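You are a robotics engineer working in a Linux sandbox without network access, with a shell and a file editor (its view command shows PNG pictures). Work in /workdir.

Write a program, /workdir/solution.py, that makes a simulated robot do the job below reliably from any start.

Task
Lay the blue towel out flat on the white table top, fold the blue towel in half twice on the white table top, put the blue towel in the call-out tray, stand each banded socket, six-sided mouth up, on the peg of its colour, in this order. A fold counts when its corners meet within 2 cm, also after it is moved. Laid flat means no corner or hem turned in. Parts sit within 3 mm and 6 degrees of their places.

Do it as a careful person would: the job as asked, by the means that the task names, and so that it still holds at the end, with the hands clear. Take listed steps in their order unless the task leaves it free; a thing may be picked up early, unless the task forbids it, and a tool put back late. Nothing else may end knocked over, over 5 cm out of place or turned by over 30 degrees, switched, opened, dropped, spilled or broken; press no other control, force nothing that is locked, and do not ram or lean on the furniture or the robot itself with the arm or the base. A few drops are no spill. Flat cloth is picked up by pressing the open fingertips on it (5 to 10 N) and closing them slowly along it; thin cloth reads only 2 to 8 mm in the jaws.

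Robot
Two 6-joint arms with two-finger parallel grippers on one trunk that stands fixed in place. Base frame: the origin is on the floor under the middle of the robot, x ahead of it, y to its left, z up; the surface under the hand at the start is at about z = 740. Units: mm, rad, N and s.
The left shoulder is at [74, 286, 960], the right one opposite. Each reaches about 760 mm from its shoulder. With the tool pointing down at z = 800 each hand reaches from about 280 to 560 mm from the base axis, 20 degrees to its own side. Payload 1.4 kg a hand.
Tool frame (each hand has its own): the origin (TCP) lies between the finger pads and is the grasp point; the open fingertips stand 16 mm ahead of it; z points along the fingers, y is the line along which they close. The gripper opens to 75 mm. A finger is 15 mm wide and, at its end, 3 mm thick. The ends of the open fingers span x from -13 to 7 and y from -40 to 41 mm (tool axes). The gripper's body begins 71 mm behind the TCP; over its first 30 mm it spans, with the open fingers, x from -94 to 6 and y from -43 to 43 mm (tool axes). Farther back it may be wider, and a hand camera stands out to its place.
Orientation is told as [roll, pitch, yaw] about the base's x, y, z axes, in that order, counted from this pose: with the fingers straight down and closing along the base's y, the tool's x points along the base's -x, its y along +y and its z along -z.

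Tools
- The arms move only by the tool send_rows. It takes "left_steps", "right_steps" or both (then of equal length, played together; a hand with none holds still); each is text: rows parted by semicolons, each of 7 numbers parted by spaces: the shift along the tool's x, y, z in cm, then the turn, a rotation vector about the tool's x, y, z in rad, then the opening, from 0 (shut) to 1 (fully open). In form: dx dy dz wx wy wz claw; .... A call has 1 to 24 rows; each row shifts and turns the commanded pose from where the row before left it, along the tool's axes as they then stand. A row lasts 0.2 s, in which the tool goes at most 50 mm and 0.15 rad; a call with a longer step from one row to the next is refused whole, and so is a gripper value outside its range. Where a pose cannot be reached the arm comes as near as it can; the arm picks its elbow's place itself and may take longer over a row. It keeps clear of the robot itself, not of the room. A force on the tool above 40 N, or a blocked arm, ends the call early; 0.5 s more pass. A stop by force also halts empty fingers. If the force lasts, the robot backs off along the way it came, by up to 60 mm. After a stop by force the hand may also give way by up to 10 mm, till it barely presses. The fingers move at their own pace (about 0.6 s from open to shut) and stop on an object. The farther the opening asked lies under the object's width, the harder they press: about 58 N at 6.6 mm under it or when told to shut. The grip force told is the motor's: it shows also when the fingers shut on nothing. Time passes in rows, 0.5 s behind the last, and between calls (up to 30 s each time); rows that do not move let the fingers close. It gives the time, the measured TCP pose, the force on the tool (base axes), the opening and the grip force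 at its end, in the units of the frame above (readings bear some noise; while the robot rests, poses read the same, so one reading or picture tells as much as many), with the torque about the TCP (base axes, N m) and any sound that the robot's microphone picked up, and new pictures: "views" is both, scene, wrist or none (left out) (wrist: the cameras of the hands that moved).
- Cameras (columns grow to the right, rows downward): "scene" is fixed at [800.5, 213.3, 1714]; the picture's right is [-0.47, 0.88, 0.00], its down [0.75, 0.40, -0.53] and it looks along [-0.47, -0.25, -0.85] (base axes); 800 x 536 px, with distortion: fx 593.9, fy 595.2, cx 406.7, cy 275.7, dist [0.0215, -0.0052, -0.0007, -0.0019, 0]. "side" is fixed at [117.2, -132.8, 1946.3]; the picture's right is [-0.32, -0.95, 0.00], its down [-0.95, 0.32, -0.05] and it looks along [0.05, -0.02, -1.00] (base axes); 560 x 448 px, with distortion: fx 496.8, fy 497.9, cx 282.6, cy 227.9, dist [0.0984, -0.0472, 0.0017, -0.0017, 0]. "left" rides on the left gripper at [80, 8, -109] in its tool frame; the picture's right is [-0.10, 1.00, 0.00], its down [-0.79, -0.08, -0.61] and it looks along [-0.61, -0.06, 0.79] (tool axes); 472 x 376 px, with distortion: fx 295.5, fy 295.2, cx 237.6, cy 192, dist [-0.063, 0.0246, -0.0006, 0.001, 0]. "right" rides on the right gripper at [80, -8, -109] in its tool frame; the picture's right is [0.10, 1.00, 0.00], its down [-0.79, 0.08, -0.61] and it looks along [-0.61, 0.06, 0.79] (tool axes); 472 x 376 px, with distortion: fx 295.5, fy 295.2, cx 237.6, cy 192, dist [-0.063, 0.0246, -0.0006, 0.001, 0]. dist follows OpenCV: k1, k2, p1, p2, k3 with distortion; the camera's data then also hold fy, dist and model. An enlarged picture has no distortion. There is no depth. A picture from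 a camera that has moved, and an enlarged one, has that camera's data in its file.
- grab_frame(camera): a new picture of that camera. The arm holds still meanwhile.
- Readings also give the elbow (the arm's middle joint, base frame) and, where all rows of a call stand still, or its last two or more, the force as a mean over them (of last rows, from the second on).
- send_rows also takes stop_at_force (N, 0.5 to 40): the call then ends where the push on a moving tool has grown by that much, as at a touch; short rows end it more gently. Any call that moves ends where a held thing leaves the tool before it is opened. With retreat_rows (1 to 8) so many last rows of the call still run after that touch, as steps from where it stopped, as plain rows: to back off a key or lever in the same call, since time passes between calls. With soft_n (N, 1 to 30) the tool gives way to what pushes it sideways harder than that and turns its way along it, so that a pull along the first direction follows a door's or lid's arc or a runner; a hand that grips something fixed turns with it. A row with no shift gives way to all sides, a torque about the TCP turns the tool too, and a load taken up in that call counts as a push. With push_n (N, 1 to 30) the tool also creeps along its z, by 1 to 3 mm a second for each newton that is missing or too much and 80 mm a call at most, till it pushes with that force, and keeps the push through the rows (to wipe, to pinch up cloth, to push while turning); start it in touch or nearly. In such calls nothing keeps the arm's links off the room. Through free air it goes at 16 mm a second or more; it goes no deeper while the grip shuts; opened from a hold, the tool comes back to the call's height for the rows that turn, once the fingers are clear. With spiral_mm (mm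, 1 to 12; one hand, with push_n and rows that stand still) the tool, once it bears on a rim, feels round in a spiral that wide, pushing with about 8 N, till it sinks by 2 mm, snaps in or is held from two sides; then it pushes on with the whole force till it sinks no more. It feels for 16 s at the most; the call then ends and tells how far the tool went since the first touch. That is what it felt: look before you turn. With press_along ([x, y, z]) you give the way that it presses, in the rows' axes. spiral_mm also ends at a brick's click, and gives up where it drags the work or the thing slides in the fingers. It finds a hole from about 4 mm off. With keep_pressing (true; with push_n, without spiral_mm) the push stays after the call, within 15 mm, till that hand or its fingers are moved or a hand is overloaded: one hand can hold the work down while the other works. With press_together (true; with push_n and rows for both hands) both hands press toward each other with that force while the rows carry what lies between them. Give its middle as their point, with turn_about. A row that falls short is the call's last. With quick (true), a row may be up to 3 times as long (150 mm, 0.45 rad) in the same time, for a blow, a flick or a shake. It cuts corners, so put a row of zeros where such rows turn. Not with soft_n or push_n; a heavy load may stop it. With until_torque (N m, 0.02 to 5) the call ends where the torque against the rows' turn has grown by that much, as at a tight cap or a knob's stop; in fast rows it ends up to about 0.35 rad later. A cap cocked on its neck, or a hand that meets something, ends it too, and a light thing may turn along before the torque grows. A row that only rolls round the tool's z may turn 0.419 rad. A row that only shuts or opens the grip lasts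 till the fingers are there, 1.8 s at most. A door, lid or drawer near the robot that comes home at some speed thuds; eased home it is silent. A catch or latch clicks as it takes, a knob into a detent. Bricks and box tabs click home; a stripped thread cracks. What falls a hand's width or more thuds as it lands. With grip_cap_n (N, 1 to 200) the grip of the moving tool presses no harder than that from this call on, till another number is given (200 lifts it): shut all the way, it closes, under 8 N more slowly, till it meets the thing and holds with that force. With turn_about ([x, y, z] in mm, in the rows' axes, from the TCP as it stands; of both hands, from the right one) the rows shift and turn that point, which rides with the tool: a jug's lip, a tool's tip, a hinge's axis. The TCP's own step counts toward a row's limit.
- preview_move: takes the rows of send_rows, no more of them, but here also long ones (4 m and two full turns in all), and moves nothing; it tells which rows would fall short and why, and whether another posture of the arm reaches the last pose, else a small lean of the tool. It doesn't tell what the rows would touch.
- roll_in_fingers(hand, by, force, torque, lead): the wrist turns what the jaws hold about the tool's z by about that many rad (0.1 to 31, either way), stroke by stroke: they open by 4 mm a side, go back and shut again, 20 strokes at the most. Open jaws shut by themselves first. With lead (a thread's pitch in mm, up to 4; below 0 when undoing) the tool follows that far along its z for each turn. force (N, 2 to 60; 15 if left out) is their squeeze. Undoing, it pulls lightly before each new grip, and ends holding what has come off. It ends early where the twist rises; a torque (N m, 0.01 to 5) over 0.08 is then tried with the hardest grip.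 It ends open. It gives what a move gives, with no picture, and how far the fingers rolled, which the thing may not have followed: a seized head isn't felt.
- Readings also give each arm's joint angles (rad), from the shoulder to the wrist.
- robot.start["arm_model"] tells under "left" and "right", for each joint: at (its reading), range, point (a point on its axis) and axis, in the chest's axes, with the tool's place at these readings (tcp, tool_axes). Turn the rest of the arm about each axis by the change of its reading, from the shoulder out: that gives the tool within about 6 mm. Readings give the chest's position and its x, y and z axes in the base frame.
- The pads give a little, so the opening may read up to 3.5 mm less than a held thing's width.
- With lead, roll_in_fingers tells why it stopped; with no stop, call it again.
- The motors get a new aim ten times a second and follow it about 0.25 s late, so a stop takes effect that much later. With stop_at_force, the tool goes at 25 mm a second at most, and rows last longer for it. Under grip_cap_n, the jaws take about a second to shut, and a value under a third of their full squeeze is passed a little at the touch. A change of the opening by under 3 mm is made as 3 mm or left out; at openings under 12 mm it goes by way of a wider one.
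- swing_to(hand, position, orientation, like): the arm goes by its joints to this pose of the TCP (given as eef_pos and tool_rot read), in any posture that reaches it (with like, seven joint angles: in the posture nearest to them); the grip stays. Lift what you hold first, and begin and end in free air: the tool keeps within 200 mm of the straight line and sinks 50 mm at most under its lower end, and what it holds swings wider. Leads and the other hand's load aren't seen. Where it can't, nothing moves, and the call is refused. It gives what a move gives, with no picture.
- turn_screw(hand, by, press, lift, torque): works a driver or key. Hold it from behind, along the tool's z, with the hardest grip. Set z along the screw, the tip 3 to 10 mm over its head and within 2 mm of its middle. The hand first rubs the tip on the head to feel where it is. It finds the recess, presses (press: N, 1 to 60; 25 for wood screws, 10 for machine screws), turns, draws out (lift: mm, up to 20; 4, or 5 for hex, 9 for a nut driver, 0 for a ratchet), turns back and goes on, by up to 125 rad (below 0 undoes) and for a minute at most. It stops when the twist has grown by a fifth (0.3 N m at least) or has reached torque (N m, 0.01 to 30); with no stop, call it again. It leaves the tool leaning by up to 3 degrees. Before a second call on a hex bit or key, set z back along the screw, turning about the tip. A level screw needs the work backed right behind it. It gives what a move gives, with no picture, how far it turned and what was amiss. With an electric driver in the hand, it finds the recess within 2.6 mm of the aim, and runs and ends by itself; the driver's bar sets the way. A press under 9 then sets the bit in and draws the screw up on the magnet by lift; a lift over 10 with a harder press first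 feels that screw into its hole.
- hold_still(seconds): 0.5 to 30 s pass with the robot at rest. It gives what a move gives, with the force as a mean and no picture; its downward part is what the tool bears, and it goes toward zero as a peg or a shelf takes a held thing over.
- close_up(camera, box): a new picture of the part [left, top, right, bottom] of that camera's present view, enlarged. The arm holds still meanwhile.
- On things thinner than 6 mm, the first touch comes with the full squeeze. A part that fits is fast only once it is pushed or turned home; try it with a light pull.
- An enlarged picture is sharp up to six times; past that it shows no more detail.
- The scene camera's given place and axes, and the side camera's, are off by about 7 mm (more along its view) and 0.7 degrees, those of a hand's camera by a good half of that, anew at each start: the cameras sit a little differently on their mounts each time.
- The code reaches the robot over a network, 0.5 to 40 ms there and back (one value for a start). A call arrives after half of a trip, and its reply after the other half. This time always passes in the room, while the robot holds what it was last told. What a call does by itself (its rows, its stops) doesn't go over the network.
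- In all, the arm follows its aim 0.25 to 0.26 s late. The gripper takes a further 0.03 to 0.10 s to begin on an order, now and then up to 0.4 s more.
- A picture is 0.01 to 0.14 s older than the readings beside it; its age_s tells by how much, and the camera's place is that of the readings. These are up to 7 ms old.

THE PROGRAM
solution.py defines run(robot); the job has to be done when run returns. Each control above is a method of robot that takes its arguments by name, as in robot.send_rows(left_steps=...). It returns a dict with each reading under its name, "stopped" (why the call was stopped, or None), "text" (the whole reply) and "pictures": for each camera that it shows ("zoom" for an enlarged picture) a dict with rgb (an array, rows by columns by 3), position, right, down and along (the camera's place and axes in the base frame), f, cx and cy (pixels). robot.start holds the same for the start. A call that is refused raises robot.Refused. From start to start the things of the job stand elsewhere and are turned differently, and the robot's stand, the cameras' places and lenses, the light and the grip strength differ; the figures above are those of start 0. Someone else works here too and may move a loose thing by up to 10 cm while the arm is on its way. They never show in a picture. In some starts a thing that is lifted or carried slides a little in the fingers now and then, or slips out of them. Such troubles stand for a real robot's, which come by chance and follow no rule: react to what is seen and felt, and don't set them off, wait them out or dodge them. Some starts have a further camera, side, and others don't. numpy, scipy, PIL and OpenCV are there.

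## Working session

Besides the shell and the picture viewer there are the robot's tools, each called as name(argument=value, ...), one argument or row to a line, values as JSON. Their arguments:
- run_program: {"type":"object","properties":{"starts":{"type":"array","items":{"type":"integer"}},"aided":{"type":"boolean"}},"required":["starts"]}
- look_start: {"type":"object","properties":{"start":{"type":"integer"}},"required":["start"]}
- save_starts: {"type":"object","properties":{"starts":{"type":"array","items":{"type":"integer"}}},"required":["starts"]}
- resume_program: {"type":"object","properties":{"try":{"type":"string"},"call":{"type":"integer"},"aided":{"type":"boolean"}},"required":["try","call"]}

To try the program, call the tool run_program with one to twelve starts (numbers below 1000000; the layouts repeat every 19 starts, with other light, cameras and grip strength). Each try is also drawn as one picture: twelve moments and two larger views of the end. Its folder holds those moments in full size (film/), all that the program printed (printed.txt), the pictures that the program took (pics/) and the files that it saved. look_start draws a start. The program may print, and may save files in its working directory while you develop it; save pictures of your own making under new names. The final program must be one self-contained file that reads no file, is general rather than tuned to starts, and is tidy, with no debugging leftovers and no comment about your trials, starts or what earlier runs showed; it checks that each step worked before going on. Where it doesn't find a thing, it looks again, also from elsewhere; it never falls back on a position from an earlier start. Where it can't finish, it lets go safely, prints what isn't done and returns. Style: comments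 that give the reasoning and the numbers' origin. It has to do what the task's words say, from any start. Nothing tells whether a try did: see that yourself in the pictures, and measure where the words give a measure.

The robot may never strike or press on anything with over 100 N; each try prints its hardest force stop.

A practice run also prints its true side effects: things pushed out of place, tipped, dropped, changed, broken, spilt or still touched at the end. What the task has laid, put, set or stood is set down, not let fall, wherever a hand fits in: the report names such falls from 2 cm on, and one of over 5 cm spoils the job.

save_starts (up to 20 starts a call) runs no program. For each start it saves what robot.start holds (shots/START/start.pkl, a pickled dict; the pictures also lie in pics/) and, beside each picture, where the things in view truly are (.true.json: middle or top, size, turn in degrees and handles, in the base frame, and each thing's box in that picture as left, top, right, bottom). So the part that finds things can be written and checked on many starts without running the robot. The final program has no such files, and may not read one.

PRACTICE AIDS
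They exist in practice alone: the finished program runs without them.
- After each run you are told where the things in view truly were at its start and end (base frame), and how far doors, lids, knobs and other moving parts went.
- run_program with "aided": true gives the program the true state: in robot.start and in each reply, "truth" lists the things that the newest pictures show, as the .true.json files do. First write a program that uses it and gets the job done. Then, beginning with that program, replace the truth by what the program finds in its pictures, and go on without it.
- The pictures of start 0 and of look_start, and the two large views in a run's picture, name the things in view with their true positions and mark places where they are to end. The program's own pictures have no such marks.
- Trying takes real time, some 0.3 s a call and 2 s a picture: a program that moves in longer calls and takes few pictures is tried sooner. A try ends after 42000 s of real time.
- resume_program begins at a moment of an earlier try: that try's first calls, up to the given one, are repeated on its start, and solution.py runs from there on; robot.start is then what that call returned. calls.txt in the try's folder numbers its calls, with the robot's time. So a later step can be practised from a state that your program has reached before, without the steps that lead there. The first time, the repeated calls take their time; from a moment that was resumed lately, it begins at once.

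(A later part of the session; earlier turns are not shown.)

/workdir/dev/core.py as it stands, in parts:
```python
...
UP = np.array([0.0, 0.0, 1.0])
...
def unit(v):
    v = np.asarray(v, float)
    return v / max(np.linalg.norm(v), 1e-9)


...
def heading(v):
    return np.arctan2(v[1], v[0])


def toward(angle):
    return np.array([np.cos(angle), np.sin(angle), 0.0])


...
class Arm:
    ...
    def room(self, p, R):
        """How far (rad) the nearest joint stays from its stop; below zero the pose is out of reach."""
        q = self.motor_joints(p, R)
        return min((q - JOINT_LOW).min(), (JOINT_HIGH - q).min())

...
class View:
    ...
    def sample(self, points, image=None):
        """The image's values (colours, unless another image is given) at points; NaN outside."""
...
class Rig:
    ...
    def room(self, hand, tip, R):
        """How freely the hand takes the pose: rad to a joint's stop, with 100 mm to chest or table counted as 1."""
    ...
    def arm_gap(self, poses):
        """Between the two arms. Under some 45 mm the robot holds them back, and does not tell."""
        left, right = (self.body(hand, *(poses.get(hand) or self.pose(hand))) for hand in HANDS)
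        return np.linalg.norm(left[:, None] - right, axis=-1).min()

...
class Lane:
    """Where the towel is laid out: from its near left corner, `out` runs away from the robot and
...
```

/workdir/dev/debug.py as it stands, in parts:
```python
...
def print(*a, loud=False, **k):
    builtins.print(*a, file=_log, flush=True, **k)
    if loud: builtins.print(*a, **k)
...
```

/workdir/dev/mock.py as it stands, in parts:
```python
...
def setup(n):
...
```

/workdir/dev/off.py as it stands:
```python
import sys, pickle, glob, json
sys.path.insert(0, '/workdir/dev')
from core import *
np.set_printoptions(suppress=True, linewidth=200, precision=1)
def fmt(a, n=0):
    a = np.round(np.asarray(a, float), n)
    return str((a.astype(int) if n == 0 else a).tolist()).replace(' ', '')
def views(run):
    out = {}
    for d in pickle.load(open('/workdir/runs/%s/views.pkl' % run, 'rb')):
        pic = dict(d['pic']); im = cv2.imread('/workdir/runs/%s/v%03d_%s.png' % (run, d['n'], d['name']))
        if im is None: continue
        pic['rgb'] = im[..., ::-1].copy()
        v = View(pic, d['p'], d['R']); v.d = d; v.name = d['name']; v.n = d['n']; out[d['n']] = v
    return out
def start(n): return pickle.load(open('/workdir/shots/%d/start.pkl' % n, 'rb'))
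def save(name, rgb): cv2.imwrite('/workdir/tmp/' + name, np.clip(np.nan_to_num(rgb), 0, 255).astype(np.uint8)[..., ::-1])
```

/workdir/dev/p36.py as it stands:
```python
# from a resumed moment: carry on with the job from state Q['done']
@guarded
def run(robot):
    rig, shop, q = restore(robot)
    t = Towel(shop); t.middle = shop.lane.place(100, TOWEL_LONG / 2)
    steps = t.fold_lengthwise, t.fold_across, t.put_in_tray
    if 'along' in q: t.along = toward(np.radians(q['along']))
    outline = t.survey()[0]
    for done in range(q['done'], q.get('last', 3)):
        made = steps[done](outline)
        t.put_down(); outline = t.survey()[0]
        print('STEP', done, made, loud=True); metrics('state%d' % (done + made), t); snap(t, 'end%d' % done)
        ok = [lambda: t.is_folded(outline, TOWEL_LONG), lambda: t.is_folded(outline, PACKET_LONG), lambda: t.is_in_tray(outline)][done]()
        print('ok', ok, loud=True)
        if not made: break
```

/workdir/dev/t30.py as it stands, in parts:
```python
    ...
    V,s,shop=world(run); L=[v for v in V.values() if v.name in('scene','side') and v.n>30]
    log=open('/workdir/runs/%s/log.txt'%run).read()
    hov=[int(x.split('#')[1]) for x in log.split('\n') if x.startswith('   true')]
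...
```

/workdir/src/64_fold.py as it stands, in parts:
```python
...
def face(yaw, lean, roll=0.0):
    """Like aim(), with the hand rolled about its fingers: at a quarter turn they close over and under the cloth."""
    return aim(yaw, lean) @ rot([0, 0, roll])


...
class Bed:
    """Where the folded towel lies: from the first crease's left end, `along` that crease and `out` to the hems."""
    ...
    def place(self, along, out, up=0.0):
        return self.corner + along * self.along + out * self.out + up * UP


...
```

View /tmp/o.png

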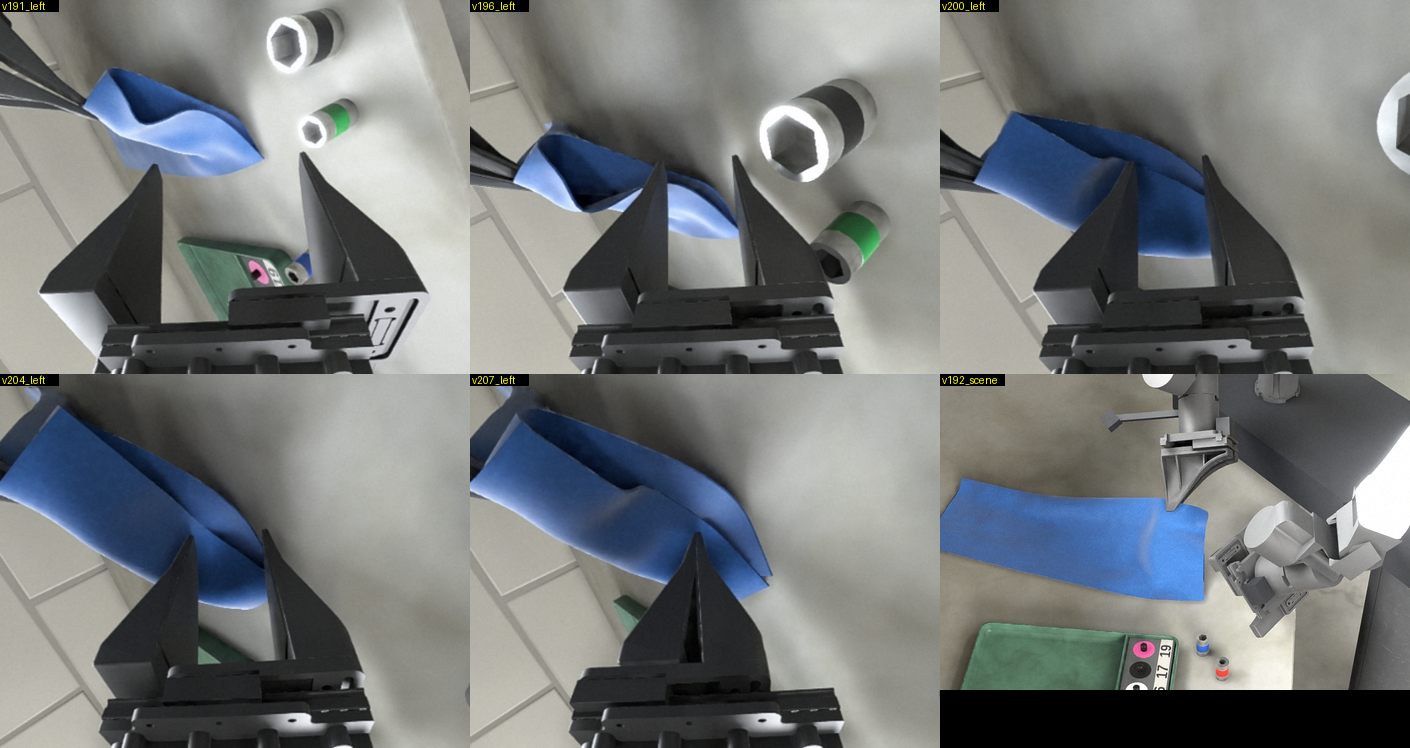

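```bash
cd /workdir/dev; cat > t59.py <<'E'
from off import *
run = sys.argv[1]; V = views(run)
l = [x for x in open('/workdir/runs/%s/log.txt' % run) if x.startswith('fold2')][0].split()
bed = Bed(eval(l[1]), toward(np.radians(float(l[2])))); A = np.array([bed.along, bed.out, UP]); ims = []
for arg in sys.argv[2:]:
    n, a = map(int, arg.split(':')); view = V[n]
    P = bed.corner + a * bed.along + np.arange(0, 170, .5)[None, :, None] * bed.out + np.arange(130, -5, -.5)[:, None, None] * UP
    im = cv2.resize(np.nan_to_num(view.sample(P)).astype(np.uint8), None, fx=1.5, fy=1.5)
    for o in range(0, 170, 20): cv2.line(im, (o * 3, 0), (o * 3, 460), (255, 255, 0), 1); cv2.putText(im, str(o), (o * 3, 12), 0, .4, (255, 255, 0))
    for z in range(0, 130, 20): cv2.line(im, (0, (130 - z) * 3), (680, (130 - z) * 3), (255, 255, 0), 1); cv2.putText(im, str(z), (0, (130 - z) * 3), 0, .4, (255, 255, 0))
    ims.append(im); print(n, fmt(A @ (view.p - bed.corner)))
cv2.imwrite('/tmp/o.png', np.hstack(ims)[..., ::-1])
E
python3 t59.py 092_start7 191:-4 196:-4
```

```text
191 [-187,72,144]
196 [-142,37,98]
```

View /tmp/o.png

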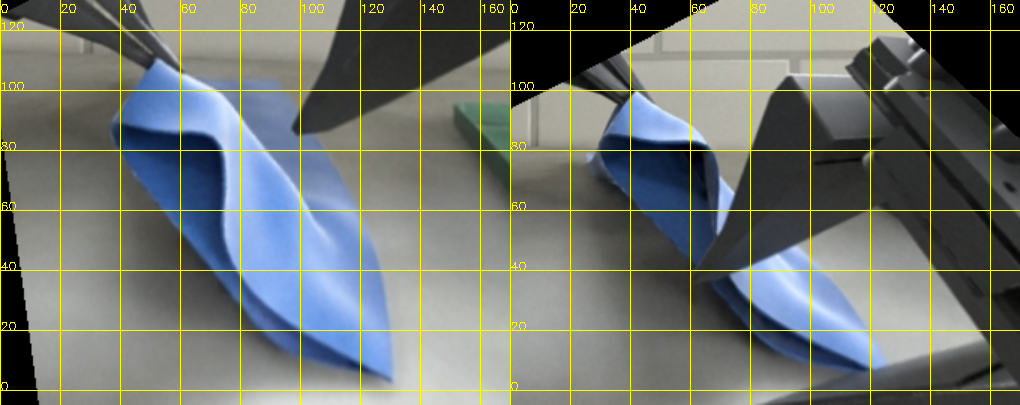

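```bash
cd /workdir; cat dev/p40.py; grep -v "^  #" runs/088_start7/log.txt | cut -c1-200 | tail -22; grep -h "SNAP" runs/090_start7/log.txt | cut -c1-150
```

```text
# right hand scoops the crease at the right end and presents the ear
def rel(t, what, A, origin, more=()):
    for name in ('scene',) + tuple(more):
        t.rig.look_at(name, [origin + np.array([s, o, z]) @ A for s in (0, 330) for o in (-40, 170) for z in (0, 200)])
    c = true_corners(False); tip = t.rig.tip('right')
    k = np.argsort(np.linalg.norm(c - tip, axis=1))[:2] if not hasattr(t, 'k') else t.k; t.k = k
    d = (c[k] - tip) @ A.T
    print('SNAP', what, Dbg.n, 'tip', fmt(A @ (tip - origin)), 'ear', fmt(d), 'hd', fmt(np.degrees(np.arctan2(-d[:, 0], d[:, 1]))), 'rest', fmt((np.delete(c, k, 0) - origin) @ A.T), 'o%.1f' % t.rig.opening('right'), loud=True)
@guarded
def run(robot):
    rig, shop, q = restore(robot); g = q.get
    t = Towel(shop); t.middle = shop.lane.place(100, TOWEL_LONG / 2)
    outline = t.survey()[0]; box = outline.rectangle(shop.lane.side)
    v = unit(box[1] + box[2] - box[0] - box[3]); u = np.cross(UP, v); A = np.array([v, u, UP])
    O, deep, aside, d = g('o', 45.0), g('deep', 30.0), g('aside', 28.0), g('d', 0.3)
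    origin = at_height(box[0], TABLE_Z)
    print('box', fmt((box - origin) @ A.T), fmt(origin), loud=True)
    spot = box[1] - aside * v + (deep - O / 2) * u
    tilt = lambda o: g('t', 3.0) / max(o, 11.5)
    grip = t.aim_at(outline, {'right': (spot, trailing(aim(heading(v), d), -u, tilt(O)))}, 120)
    t.close_on(grip, O, g('f', 7.0), 4.0, motion=lambda a, b: np.r_[g('k', 0.5) * (a - b) * u, (tilt(b) - tilt(a)) * np.cross(UP, -u)])
    rel(t, 'scooped', A, origin)
    def pose(s, o, z, tw, lean): return origin + s * v + o * u + z * UP, aim(heading(u) + np.radians(tw), lean)
    t.carry({'right': [pose(385, 24, 60, -65, .5), pose(320, 24, 120, -35, .7), pose(216, 30, 180, 0, .9)]}, speed=100, rest=2); rel(t, 'apex', A, origin)
    for p in g('poses'):
        P = pose(*p); print('room %.2f' % rig.room('right', *P))
        t.carry({'right': [P]}, speed=100, rest=3); rel(t, fmt(p, 1), A, origin, ('side',))
EXP {'run': '065_start7', 'call': 175, 'poses': [(216, 30, 180, 45, 0.9), (216, 30, 180, 85, 0.9), (216, 30, 180, 85, 1.3), (170, 30, 150, 85, 1.3), (170, 30, 150, 105, 1.0)]}
survey at 177 2
     towel [[329,-618,741],[335,-612,743],[379,-178,742],[378,-183,741]] 0.52 top 757.0 apart ['9', '443']
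box [[0,0,2],[434,1,2],[435,148,2],[-1,149,2]] [231,-166,740]
as_seen [4.1,-19.917,0.022,-0.021] 89 0.97
SNAP scooped 187 tip [425,40,28] ear [[8,120,-27],[1,122,-25]] hd [-4,-1] rest [[1,148,2],[5,147,1]] o2.3
SNAP apex 189 tip [266,26,155] ear [[22,66,-108],[9,64,-108]] hd [-19,-8] rest [[6,153,2],[10,152,1]] o2.3
room 0.12
SNAP [216.0,30.0,180.0,45.0,0.9] 192 tip [214,31,179] ear [[-46,44,-107],[-47,29,-108]] hd [46,58] rest [[10,155,2],[15,153,1]] o2.3
room -0.42
SNAP [216.0,30.0,180.0,85.0,0.9] 195 tip [232,32,165] ear [[-48,22,-116],[-53,11,-111]] hd [65,79] rest [[10,155,2],[15,153,1]] o2.3
room -0.81
SNAP [216.0,30.0,180.0,85.0,1.3] 198 tip [255,34,118] ear [[-66,12,-96],[-73,-2,-96]] hd [80,92] rest [[10,155,2],[15,153,1]] o2.3
room -0.75
SNAP [170.0,30.0,150.0,85.0,1.3] 201 tip [182,20,123] ear [[-37,55,-108],[-53,40,-102]] hd [34,53] rest [[10,155,2],[15,153,1]] o2.3
room -0.60
SNAP [170.0,30.0,150.0,105.0,1.0] 204 tip [184,25,137] ear [[-62,18,-113],[-68,-5,-107]] hd [73,95] rest [[10,155,2],[15,153,1]] o2.3
SNAP up 187 [[64,32,-107],[62,37,-104]] apart 6 l [832,513,25] o75.1 g0 ro2.9
SNAP shut 193 [[95,20,-94],[88,21,-94]] apart 6 l [15,4,-35] o2.9 g6 ro2.9
SNAP slid 196 [[105,-1,-91],[95,6,-96]] apart 13 l [40,-5,-56] o2.9 g6 ro2.9
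SNAP held 199 [[105,-1,-91],[95,6,-96]] apart 13 l [39,-5,-55] o2.6 g54 ro2.9
SNAP up 204 [[91,9,-100],[74,16,-108]] apart 20 l [174,1,-23] o75.1 g0 ro2.9
SNAP shut 209 [[92,17,-97],[79,20,-104]] apart 15 l [18,3,-32] o2.9 g6 ro2.9
SNAP slid 212 [[98,-6,-99],[83,3,-108]] apart 19 l [41,-5,-58] o3.2 g5 ro2.9
SNAP held 215 [[98,-5,-99],[84,3,-108]] apart 18 l [41,-5,-58] o2.6 g54 ro2.9
SNAP up 220 [[87,12,-105],[69,29,-110]] apart 25 l [171,-2,-24] o75.1 g0 ro2.6
SNAP shut 225 [[84,16,-105],[71,23,-109]] apart 15 l [15,1,-26] o2.9 g8 ro2.9
SNAP slid 228 [[78,11,-118],[63,16,-121]] apart 16 l [29,-6,-39] o2.9 g8 ro2.6
SNAP held 231 [[77,11,-118],[64,16,-121]] apart 15 l [29,-6,-39] o2.6 g54 ro2.6
SNAP up 236 [[64,24,-122],[35,28,-128]] apart 30 l [166,16,-10] o74.5 g0 ro2.6
SNAP shut 241 [[63,19,-121],[44,13,-126]] apart 21 l [19,0,-31] o2.9 g6 ro2.6
SNAP slid 244 [[66,12,-128],[36,20,-129]] apart 30 l [57,-3,-70] o2.3 g2 ro2.6
SNAP held 247 [[66,13,-128],[38,20,-129]] apart 30 l [58,-3,-70] o1.7 g54 ro2.6
```

```bash
cd /workdir
cd dev; cat > t58.py <<'E'
from mock import *
for n, x, y, yaw in ((0, 316, -190, -85), (0, 300, -230, -70), (7, 290, -170, -70), (7, 265, -170, -55), (5, 285, -200, -85), (11, 295, 60, -70)):
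    robot, rig, shop = setup(n); shop.lane = Lane(shop.rail, shop.edge, []); shop.sockets = {}
    bed = Bed([x, y, 0], toward(np.radians(yaw))); ha, ho = heading(bed.along), heading(bed.out); A = np.array([bed.along, bed.out, UP])
    d = np.array([-.08, .46, -.88]) @ A
    for zr in (135, 160):
      tr = bed.place(66, 60, zr); tl = tr + np.array([-42, 42, -82]) @ A
      R = next(R for R in (face(ho + k, l, -np.pi / 2 * .8) for k, l in ((.3, .9), (.3, .7), (.15, .7), (0, .6))) if rig.room('right', tr, R) > .04)
      row = []
      for sign in (1, -1):
        res = []
        for psi, lean, rho in product(np.arange(-.75, .1, .15), np.arange(.7, 1.45, .1), np.arange(.5, 1.3, .15)):
            L = face(ha + psi, lean, rho if sign > 0 else rho - np.pi); yy, f = L[:, 1], L[:, 2]
            h = unit(d - (d @ yy) * yy); askew = np.arcsin(f @ h); mis = abs(np.arcsin(d @ yy))
            c = abs(askew + .1) + 1.5 * mis
            if c < 1.2: res.append((c, psi, lean, rho, askew, mis, L))
        for r in sorted(res, key=lambda r: r[0]):
            L = r[-1]
            if min(rig.room('left', tl, L), rig.room('left', tl - 60 * L[:, 2], L)) > .04:
                g = rig.arm_gap({'left': (tl, L), 'right': (tr, R)})
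                if g > 60: row.append('%d %s g%.0f' % (sign, fmt(r[1:6], 2), g)); break
      print(n, x, y, yaw, zr, ' | '.join(row))
E
python3 t58.py
```

```text
0 316 -190 -85 135 1 [-0.3,0.9,0.5,0.39,0.03] g80 | -1 [-0.3,0.8,0.5,0.48,0.01] g67
0 316 -190 -85 160 1 [-0.3,1.1,0.5,0.21,0.06] g97 | -1 [-0.15,1.0,0.5,0.36,0.0] g75
0 300 -230 -70 135 1 [-0.3,0.9,0.5,0.39,0.03] g80 | -1 [-0.45,0.8,0.5,0.43,0.06] g76
0 300 -230 -70 160 1 [-0.3,1.1,0.5,0.21,0.06] g97 | -1 [-0.45,1.0,0.5,0.25,0.09] g98
7 290 -170 -70 135 1 [-0.3,1.1,0.5,0.21,0.06] g97 | -1 [-0.45,0.9,0.5,0.34,0.08] g87
7 290 -170 -70 160 1 [-0.15,1.3,0.5,0.09,0.04] g100 | -1 [-0.45,1.1,0.5,0.16,0.1] g109
7 265 -170 -55 135 1 [-0.3,1.1,0.5,0.21,0.06] g97 | -1 [-0.75,1.0,0.5,0.17,0.21] g110
7 265 -170 -55 160 1 [-0.3,1.3,0.5,0.03,0.07] g114 | -1 [-0.75,1.1,0.5,0.07,0.21] g116
5 285 -200 -85 135 1 [-0.3,1.1,0.5,0.21,0.06] g97 | -1 [-0.3,0.9,0.5,0.39,0.03] g76
5 285 -200 -85 160 1 [0.0,1.3,0.5,0.16,0.01] g86 | -1 [-0.45,1.2,0.5,0.07,0.11] g115
11 295 60 -70 135 1 [-0.3,0.9,0.5,0.39,0.03] g80 | -1 [-0.3,0.8,0.5,0.48,0.01] g67
11 295 60 -70 160 1 [-0.3,1.1,0.5,0.21,0.06] g97 | -1 [-0.15,1.0,0.5,0.36,0.0] g75
```

```bash
cd /workdir; wc -l src/*.py dev/debug.py dev/p36.py; cat src/64_fold.py
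```

```text
   152 src/10_geometry.py
    80 src/20_view.py
   269 src/30_rig.py
   268 src/40_rail.py
    78 src/45_table.py
   179 src/50_outline.py
   218 src/60_towel.py
   268 src/62_lay.py
   358 src/64_fold.py
   203 src/70_sight.py
   304 src/72_sockets.py
   226 src/74_handle.py
   103 src/80_job.py
   124 dev/debug.py
    15 dev/p36.py
  2845 total


# ----------------------------------------------------------------------------------------------
# Planning the folds and the way into the tray
# ----------------------------------------------------------------------------------------------

PACKET_LONG, PACKET_WIDE = TOWEL_LONG / 2, TOWEL_SHORT / 2
END_INSET = 22.0  # from the short hems to the pinches of the first fold
DROP = (TOWEL_SHORT - PINCH_OPENING) / 2  # how far the halves hang under these pinches
# For the second fold, the right hand holds the first crease this far from the short hem, and reaches this far over it.
CREASE_GRIP = np.array([58.0, 24.0])
CORNER_GRIP = np.array([28.0, 22.0])  # the left hand holds the corners this far from the short and the long hems
ASKEW = {'left': -0.1, 'right': 0.3}  # of the fingers on the cloth, to keep the hands apart
HANG = TOWEL_LONG - CORNER_GRIP[0] - 6  # under the left fingers; the bend at them takes up 6 mm
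SCOOP_OPENING, SCOOP_DEEP = 55.0, 35.0
SCOOP_ASIDE = 35.0  # from the spine's middle toward the open side, so that the pull runs to the corners
TRAILER = 110.0  # from the grip on the spine to the middle of what drags on the table
# What the cloth lets a hand's yaw, lean and share of roll be off, the least first.
LEEWAY = sorted(product(np.arange(-4, 5) * 0.15, np.arange(-4, 3) * 0.1, (0, 0.12, 0.25)), key=lambda off: np.abs(off) @ [1, 1, 1.6])


def face(yaw, lean, roll=0.0):
    """Like aim(), with the hand rolled about its fingers: at a quarter turn they close over and under the cloth."""
    return aim(yaw, lean) @ rot([0, 0, roll])


def scoop_axes(yaw, lean, facing, layers, opening):
    """Tilted so that the outer fingertip runs on the table while the inner one bears on the layers."""
    return trailing(aim(yaw, lean), facing, layers / max(opening, 11.5))


class Bed:
    """Where the folded towel lies: from the first crease's left end, `along` that crease and `out` to the hems."""

    def __init__(self, corner, along):
        self.corner, self.along, self.out = at_height(corner, TABLE_Z), along, np.cross(UP, along)

    def place(self, along, out, up=0.0):
        return self.corner + along * self.along + out * self.out + up * UP


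class FoldPlans:
    """The hands' ways for a bed. Each plan comes with its strain: about the radians by which the arms'
    reach keeps the hands off their best poses, and infinity where there is no way."""

    def __init__(self, shop):
        self.shop, self.rig = shop, shop.rig

    def best_bed(self, span, *plans):
        """The bed on which the plans strain least. Both hands have to work at its left end, and only
        one that slants away from the chest leaves them the room."""
        shop, choices = self.shop, []
        for out, side, yaw in product(range(70, 150, 20), range(-100, 100, 20), np.radians([-85, -70, -55])):
            bed = Bed(shop.lane.place(out, side), toward(yaw))
            swept = np.array([bed.place(along, out) for along in np.linspace(*span, 9) for out in (-5, 60, 120, 175)])
            if shop.gap(swept).min() > 10 and shop.edge.depth(swept).min() > 10:
                choices.append((plans[0](bed)[0], bed))
        best = (np.inf, None)
        for strain, bed in sorted(choices, key=lambda choice: choice[0]):
            for plan in plans[1:]:
                strain += plan(bed)[0] if strain < best[0] else 0
            best = min(best, (strain, bed), key=lambda choice: choice[0])
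        if best[1] is None:
            raise GiveUp('there is no place on the table where both hands can fold the towel')
        print('bed', '%.2f' % best[0], fmt(best[1].corner), '%.0f' % np.degrees(heading(best[1].along)), fmt([p(best[1])[0] for p in plans], 2))
        return best[1]

    def stances(self, hand, tip, yaw, lean, roll=0.0, count=1):
        """Strains and poses near the wanted one that the hand can take, the nearest first."""
        near = ((np.abs(off) @ [1, 1, 1.6], (tip, face(yaw + off[0], lean + off[1], roll * (1 - off[2])))) for off in LEEWAY if roll or not off[2])
        return list(islice((choice for choice in near if self.rig.room(hand, *choice[1]) > 0.05), count)) or [(np.inf, (tip, face(yaw, lean, roll)))]

    def side_by_side(self, lefts, rights):
        """Strain and poses of the two stances that keep the arms apart."""
        def strain(left, right):
            return left[0] + right[0] + max(ARM_GAP + 10 - self.rig.arm_gap({'left': left[1], 'right': right[1]}), 0) / 15

        right = min(rights, key=lambda right: strain(lefts[0], right))
        left = min(lefts, key=lambda left: strain(left, right))
        return strain(left, right), {'left': left[1], 'right': right[1]}

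    def first_fold(self, bed, leans=(0.4, 0.3)):
        """Strain and poses that lower the hanging halves and draw them toward the robot, crease first.

        The fingers trail where the arm needs that for its reach.
        """
        paths, strain = {}, 0.0
        for hand, along, lean in zip(HANDS, (END_INSET, TOWEL_LONG - END_INSET), leans):
            paths[hand], R = [], aim(heading(bed.along), lean)
            for out, up in ((190, DROP + 37), (186, DROP + 12), (136, DROP - 16), (36, 24), (16, SET_DOWN + 2)):
                tip = bed.place(along, out, up)
                trail = next((t for t in np.arange(0, 0.9, 0.1) if self.rig.room(hand, tip, trailing(R, -bed.out, t)) > 0.05), None)
                if trail is None:
                    return np.inf, None
                paths[hand].append((tip, trailing(R, -bed.out, trail)))
                strain += trail / 6
        return strain, paths

    def at_end(self, bed, left, right, leans=(0.85, 0.9), roll=1.0, turn=0.0):
        """Strain and poses with the fingers over and under the strip's end: the left ones come in
        across the short hem, the right ones across the crease. Their places are given on the bed."""
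        return self.side_by_side(
            self.stances('left', bed.place(*left), heading(bed.along) + ASKEW['left'] + turn, leans[0], -np.pi / 2, 25),
            self.stances('right', bed.place(*right), heading(bed.out) + ASKEW['right'], leans[1], -roll * np.pi / 2, 25))

    def carrying(self, bed, along, up, lean=0.85, slope=0.0):
        """The same with the end held level, the left fingers `along` and `up`. From there the cloth falls by `slope`."""
        lead = CREASE_GRIP[0] - CORNER_GRIP[0]
        return self.at_end(bed, (along, PACKET_WIDE - CORNER_GRIP[1], up),
                           (along + lead * np.cos(slope), CREASE_GRIP[1], up + 6 - lead * np.sin(slope)), (lean, 0.9 + slope / 4), 1 - slope / 4)

    def ramp(self, bed):
        """The right hand holds the crease up, so that only the last 30 mm of the short hem lie on the table.
        Strain, and the poses before the left one slips under it, and with that one at the corners."""
        right = (CREASE_GRIP[0] + 3, 55, 88)
        steps = [self.at_end(bed, left, right, roll=0.8, turn=turn) for left, turn in (((-5, 90, 20), -0.3), ((38, 116, 20), 0))]
        return max(strain for strain, _ in steps), [poses for _, poses in steps]

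    def landing(self, bed):
        return self.carrying(bed, CORNER_GRIP[0], 12)

    def trailing_out(self, bed):
        """Strain and poses that let the strip's hanging end down and draw it out, as far as the second crease.

        The gentle slope at the touch turns both layers backward.
        """
        steps = [self.carrying(bed, along, up, lean, 0.8)
                 for along, up, lean in ((-50, HANG + 50, 1.2), (-50, HANG + 14, 1.2), (20, HANG - 30, 1.2), (110, HANG - 105, 1.3), (205, 212, 1.35))]
        return max(strain for strain, _ in steps) / 2, [poses for _, poses in steps]

    def drag_way(self, bed):
        """The fingers' way with the spine, round in an arc and over the tray's near rim into the bay.

        The packet follows like a trailer. Lists the fingers' place and the packet's heading.
        """
        forward, step = self.shop.into_bay(), 10.0
        wall = at_height(self.shop.rail.place(BAY_CENTRE) - BAY_HALF[1] * forward + 28 * np.cross(UP, forward), TABLE_Z)
        tip, course = bed.place(PACKET_LONG - SCOOP_DEEP - 15, PACKET_WIDE / 2 + SCOOP_ASIDE), heading(bed.along)
        tail, way, last = tip - TRAILER * bed.along, [], PACKET_LONG - SCOOP_DEEP + 22
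        while (tip - wall) @ forward < last and len(way) < 150:
            ahead = wall + ((tip - wall) @ forward + 50) * forward
            turn = (heading(ahead - tip) - course + 2) % (2 * np.pi) - 2  # a U-turn goes round the far side
            course += np.clip(turn, -step / 60, step / 60)
            tip = tip + step * toward(course)
            tail = tip - TRAILER * unit(tip - tail)
            # The rim is 28 mm high, and the spine droops beside the fingers.
            up = np.interp((tip - wall) @ forward, [-110, -45, 20, 90, last - 20, last], [28, 48, 56, 52, 42, 26])
            way.append((tip + up * UP, heading(tip - tail)))
        return way[::-1][::4][::-1]

    def into_tray(self, bed):
        """Strain, hand, spot and yaw and lean for the scoop, and poses into the bay."""
        rig, shop, way, best = self.rig, self.shop, self.drag_way(bed), (np.inf, None, None, None)
        tails = np.array([tip - TRAILER * toward(course) for tip, course in way])
        crossing = np.abs(shop.rail.tray_gap(tails) - 60).argmin()
        strain = 4 * abs(wrap(way[crossing][1] - heading(shop.into_bay()))) + sum(dist(tails, place).min() < 115 for place in shop.sockets.values())
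        spot = bed.place(PACKET_LONG - SCOOP_DEEP + SCOOP_OPENING / 2, PACKET_WIDE / 2 + SCOOP_ASIDE)
        for hand, turn in product(HANDS, (-np.pi / 2, np.pi / 2)):
            yaw = heading(bed.along) + turn
            for lean in (0, 0.1, -0.1, 0.2, -0.2, 0.3, -0.3, 0.4, -0.4, 0.5, 0.6):
                first, last = (scoop_axes(yaw, lean, bed.along, 4, opening) for opening in (SCOOP_OPENING, 0))
                if min(rig.room(hand, spot, first), rig.room(hand, spot + 120 * UP, first), rig.room(hand, spot - 45 * bed.along, last)) > 0.06:
                    steps = [self.drawing(hand, tip, course, turn) for tip, course in way]
                    best = min(best, (strain + 2 * abs(lean) + max(off for off, _ in steps), hand, (spot, yaw, lean), [pose for _, pose in steps]),
                               key=lambda choice: choice[0])
                    break
        return best

    def drawing(self, hand, tip, course, turn):
        """Strain and pose of a hand that draws the packet. It leans outward and lags in its turn as its reach needs."""
        tipping = np.cross(unit(at_height(tip - SHOULDER[hand], 0)), UP)
        for lean, lag in sorted(product(np.arange(0, 1.25, 0.1), np.arange(0, 0.8, 0.15)), key=sum):
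            R = rot(tipping * lean) @ trailing(aim(course + turn - lag), toward(course), 0.3)
            if self.rig.room(hand, tip, R) > 0.05:
                return lean + lag, (tip, R)
        return np.inf, None


# ----------------------------------------------------------------------------------------------
# Folding the towel and putting it in the tray
# ----------------------------------------------------------------------------------------------

class Towel(Laying):
    def __init__(self, shop):
        super().__init__(shop)
        self.plans = FoldPlans(shop)
        self.along = shop.lane.side  # the way that the towel's long hems run

    def fold_into_tray(self):
        """Takes the towel from state to state. A step that has left it as it lay is tried again;
        if that does not help, or if a step has spoilt it, it is laid out anew."""
        steps = self.fold_lengthwise, self.fold_across, self.put_in_tray
        states = (lambda outline: all(self.good_hems(outline)),
                  lambda outline: self.is_folded(outline, TOWEL_LONG),
                  lambda outline: self.is_folded(outline, PACKET_LONG),
                  self.is_in_tray)
        outline, done, tries = self.lay_out(False), 0, 0
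        while done < len(steps):
            made = steps[done](outline)
            self.put_down()
            outline = self.survey()[0]
            print('STEP', done, made); fold_data(self, done + made)
            if made and states[done + 1](outline):
                done, tries = done + 1, 0
            elif tries < 2 and states[done](outline):
                tries += 1
            else:
                outline, done, tries = self.lay_out(True), 0, 0

    def fold_lengthwise(self, outline):
        """Both hands pinch the towel along its middle and lift it: the ridge becomes the crease,
        and the halves hang corner to corner. Then it is laid on the table again."""
        rig, plans = self.rig, self.plans
        bed = plans.best_bed((-65, TOWEL_LONG + 5), plans.ramp, plans.first_fold)
        box = outline.rectangle(self.lane.side)
        ends = np.array([box[0] + box[3], box[1] + box[2]]) / 2
        along = unit(ends[1] - ends[0])
        spots = ends + np.outer([END_INSET, -END_INSET], along)
        # A hand keeps one lean all the way, so as not to wring the crease.
        leans = [[lean for lean in np.arange(0, 0.81, 0.05) if all(rig.room(hand, spot + up * UP, aim(heading(along), lean)) > 0.06 for up in (0, 90))]
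                 for hand, spot in zip(HANDS, spots)]
        strain, leans = min(((self.plans.first_fold(bed, pair)[0] + sum(pair), pair) for pair in product(*leans)), default=(np.inf, None))
        print('fold1', strain, leans)
        grips = strain < np.inf and self.aim_at(outline, {hand: (spot, aim(heading(along), lean)) for hand, spot, lean in zip(HANDS, spots, leans)}, 100)
        if not (grips and self.close_on(grips)):
            return False
        if not self.carry({hand: [(at_height(rig.tip(hand), CLOTH_Z + DROP + 40), rig.axes(hand))] for hand in HANDS}, speed=100):
            return False
        spare = dist(*spots) - (TOWEL_LONG - 2 * END_INSET)
        paths = self.plans.first_fold(bed, leans)[1]
        paths['right'] = [(tip + spare * bed.along, R) for tip, R in paths['right']]
        if not self.carry(paths, speed=100):
            return False
        self.let_go(HANDS, -bed.out)
        self.middle, self.along = bed.place(TOWEL_LONG / 2, PACKET_WIDE / 2), bed.along
        return True

    def bed_of(self, outline):
        box = outline.rectangle(self.along)
        return Bed(box[0], unit(box[1] + box[2] - box[0] - box[3])), box

    def scoop(self, outline, hand, spot, yaw, lean, facing, layers, opening, follow):
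        """Takes all layers at a folded edge: the inner finger pins them while the outer one runs under them
        from the bare table. The hand follows the outer finger by the share `follow` of the jaws' stroke."""
        def motion(a, b):
            before, after = (scoop_axes(yaw, lean, facing, layers, gap) for gap in (a, b))
            return np.r_[follow * (b - a) * facing, rotvec(after @ before.T)]

        grip = self.aim_at(outline, {hand: (spot, scoop_axes(yaw, lean, facing, layers, opening))}, 120)
        return bool(grip) and self.close_on(grip, opening, 7.5, 2.0 * layers, motion=motion)

    def fold_across(self, outline):
        """Both hands take the strip's left end and lift the strip. They lay its other end down where
        this one was, draw out half of the length and come back, so that end meets end."""
        rig, plans = self.rig, self.plans
        bed = plans.best_bed((-45, PACKET_LONG + 25), plans.landing, plans.trailing_out, plans.into_tray)
        if not self.take_end(outline):
            return False
        snap(self, 'taken')
        first = self.bed_of(outline)[0]
        way = [plans.carrying(first, *step)[1] for step in ((45, 70, 0.95, 0.3), (60, 200, 1.1, 0.8), (60, HANG + 50, 1.2, 0.8))] + plans.trailing_out(bed)[1]
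        for k, poses in enumerate(way):
            if not self.carry({hand: [pose] for hand, pose in poses.items()}, speed=150):
                return False
            snap(self, 'way%d' % k, bed)
        for step in ((150, 145, 1.1, 0.5), (90, 90, 0.95, 0.3), (45, 50), (28, 12)):
            strain, poses = plans.carrying(bed, *step)
            print('carry', '%.2f' % strain, 'gap %.0f' % rig.arm_gap(poses))
            if not self.carry({hand: [pose] for hand, pose in poses.items()}, speed=100 if step[1] > 50 else SLOW):
                return False
            snap(self, 'at%d' % step[1], bed)
            if step[1] == 50:
                rig.look('left'); rig.look('right')
        for hand in ('right', 'left'):
            self.slip_out(hand)
        self.middle, self.along = bed.place(PACKET_LONG / 2, PACKET_WIDE / 2), bed.along
        return True

    def take_end(self, outline):
        """Fingers cannot get under a hem that lies on the table. So the right hand scoops up the crease and
        raises it; the left one then slips under the sloping hem, whose layers still lie as they were."""
        rig, plans = self.rig, self.plans
        bed, box = self.bed_of(outline)
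        spot, yaw = bed.place(CREASE_GRIP[0], 7.5), heading(-bed.along)
        lean = next((lean for lean in np.arange(ASKEW['right'], -0.3, -0.05)
                     if all(rig.room('right', spot + up * UP, aim(yaw, lean)) > 0.08 for up in (0, 90))), None)
        print('fold2', fmt(bed.corner), '%.0f' % np.degrees(heading(bed.along)), lean, plans.ramp(bed)[0])
        if lean is None or plans.ramp(bed)[0] == np.inf or not self.scoop(outline, 'right', spot, yaw, lean, -bed.out, 3, 45.0, 0.5):
            return False
        snap(self, 'scooped', bed)
        before, after = plans.ramp(bed)[1]
        if not self.carry({'right': [before['right']]}, speed=100):
            return False
        tip, R = before['left']
        rig.jaws['left'] = FULL_OPENING
        rig.move({'left': rig.way_to('left', tip - 70 * R[:, 2], R)}, speed=240, rest=1)
        expected = bed.place(5, PACKET_WIDE - 10)
        near = Outline(rig.look('left'), expected, 90, self.shop.rail.covers, least_area=1200)
        corner = near.extreme(0.6 * bed.out - bed.along) if near.found else None
        snap(self, 'ramp', bed); print('corner', fmt([(corner - bed.corner) @ w for w in (bed.along, bed.out)]), loud=True)
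        if corner is None or dist(corner, expected) > 35:
            return False
        rig.jaws['left'] = opening = 36.0
        for along, out, R in ((-18, -48, R), (CORNER_GRIP[0], -48, R), (CORNER_GRIP[0], -CORNER_GRIP[1], after['left'][1])):
            lower = at_height(corner + along * bed.along + out * bed.out, TABLE_Z + 5)  # the lower fingertip
            rig.go('left', lower + opening / 2 * R[:, 1] * np.sign(R[2, 1]), R, speed=SLOW)
            snap(self, 'under', bed); rig.look('left')
        rig.set_jaws('left', [24, 12, 0, 0])
        rig.look('left'); rig.look('right')
        return all(map(self.holds, HANDS))

    def slip_out(self, hand):
        """Opens the fingers a little, the lower one staying where it is, and draws them out from the layers."""
        rig, R = self.rig, self.rig.axes(hand)
        rig.jaws[hand] = 16.0
        rig.shift(hand, 6 * R[:, 1] * np.sign(R[2, 1]), rest=2)
        rig.shift(hand, -25 * R[:, 2] - 25 * unit(at_height(R[:, 2], 0)), speed=SLOW)
        rig.park([hand])

    def put_in_tray(self, outline):
        """Scoops up the packet's spine and draws it over the rim. The rest stays flat, so the layers keep their places.

        The hand follows by more than half of the jaws' stroke, as a taut top layer would be drawn off the others.
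        """
        rig = self.rig
        self.shop.follow_tray()
        box = outline.rectangle(self.along)
        along, forward = unit(box[1] + box[2] - box[0] - box[3]), self.shop.into_bay()
        strain, hand, grip, poses = self.plans.into_tray(Bed((box[1] + box[2]) / 2 - PACKET_LONG * along - PACKET_WIDE / 2 * np.cross(UP, along), along))
        print('into tray', hand, '%.2f' % strain)
        if not (hand and self.scoop(outline, hand, *grip, along, 4, SCOOP_OPENING, 0.7)):
            return False
        snap(self, 'scooped')
        if not self.carry({hand: poses}, speed=80):
            return False
        snap(self, 'dragged')
        R = rig.axes(hand)
        ahead = 25 * R[:, 1] * np.sign(R[:, 1] @ forward)
        rig.jaws[hand] = 50.0  # the outer finger makes way for the spine to unroll, and must not sink in doing so
        rig.shift(hand, at_height(ahead, abs(ahead[2])), speed=SLOW, rest=2)
        rig.shift(hand, 20 * UP - 50 * R[:, 2], speed=SLOW)
        self.middle, self.along = poses[-1][0] - 70 * forward, forward
        return True

    def is_folded(self, outline, length):
        """Layers that do not meet make the outline larger than the packet should be, or leave its corners blunt."""
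        box = outline.rectangle(self.along)
        over = dist(box, np.roll(box, -1, 0)) - np.tile([length, TOWEL_SHORT / 2], 2)
        blunt = dist(box[:, None], outline.rim).min(1)
        print('folded? over', fmt(over), 'blunt', fmt(blunt), 'area %.3f' % (outline.area / length / TOWEL_SHORT * 2))
        return np.abs(over).max() < 17 and blunt.max() < 18 and outline.area < 1.12 * length * TOWEL_SHORT / 2

    def is_in_tray(self, outline):
        self.shop.follow_tray()
        rail = self.shop.rail
        beyond = (np.abs(rail.local(outline.rim) - BAY_CENTRE)[:, :2] - BAY_HALF).max()
        print('beyond the bay %.0f' % beyond)
        return self.is_folded(outline, PACKET_LONG) and beyond < 8
```

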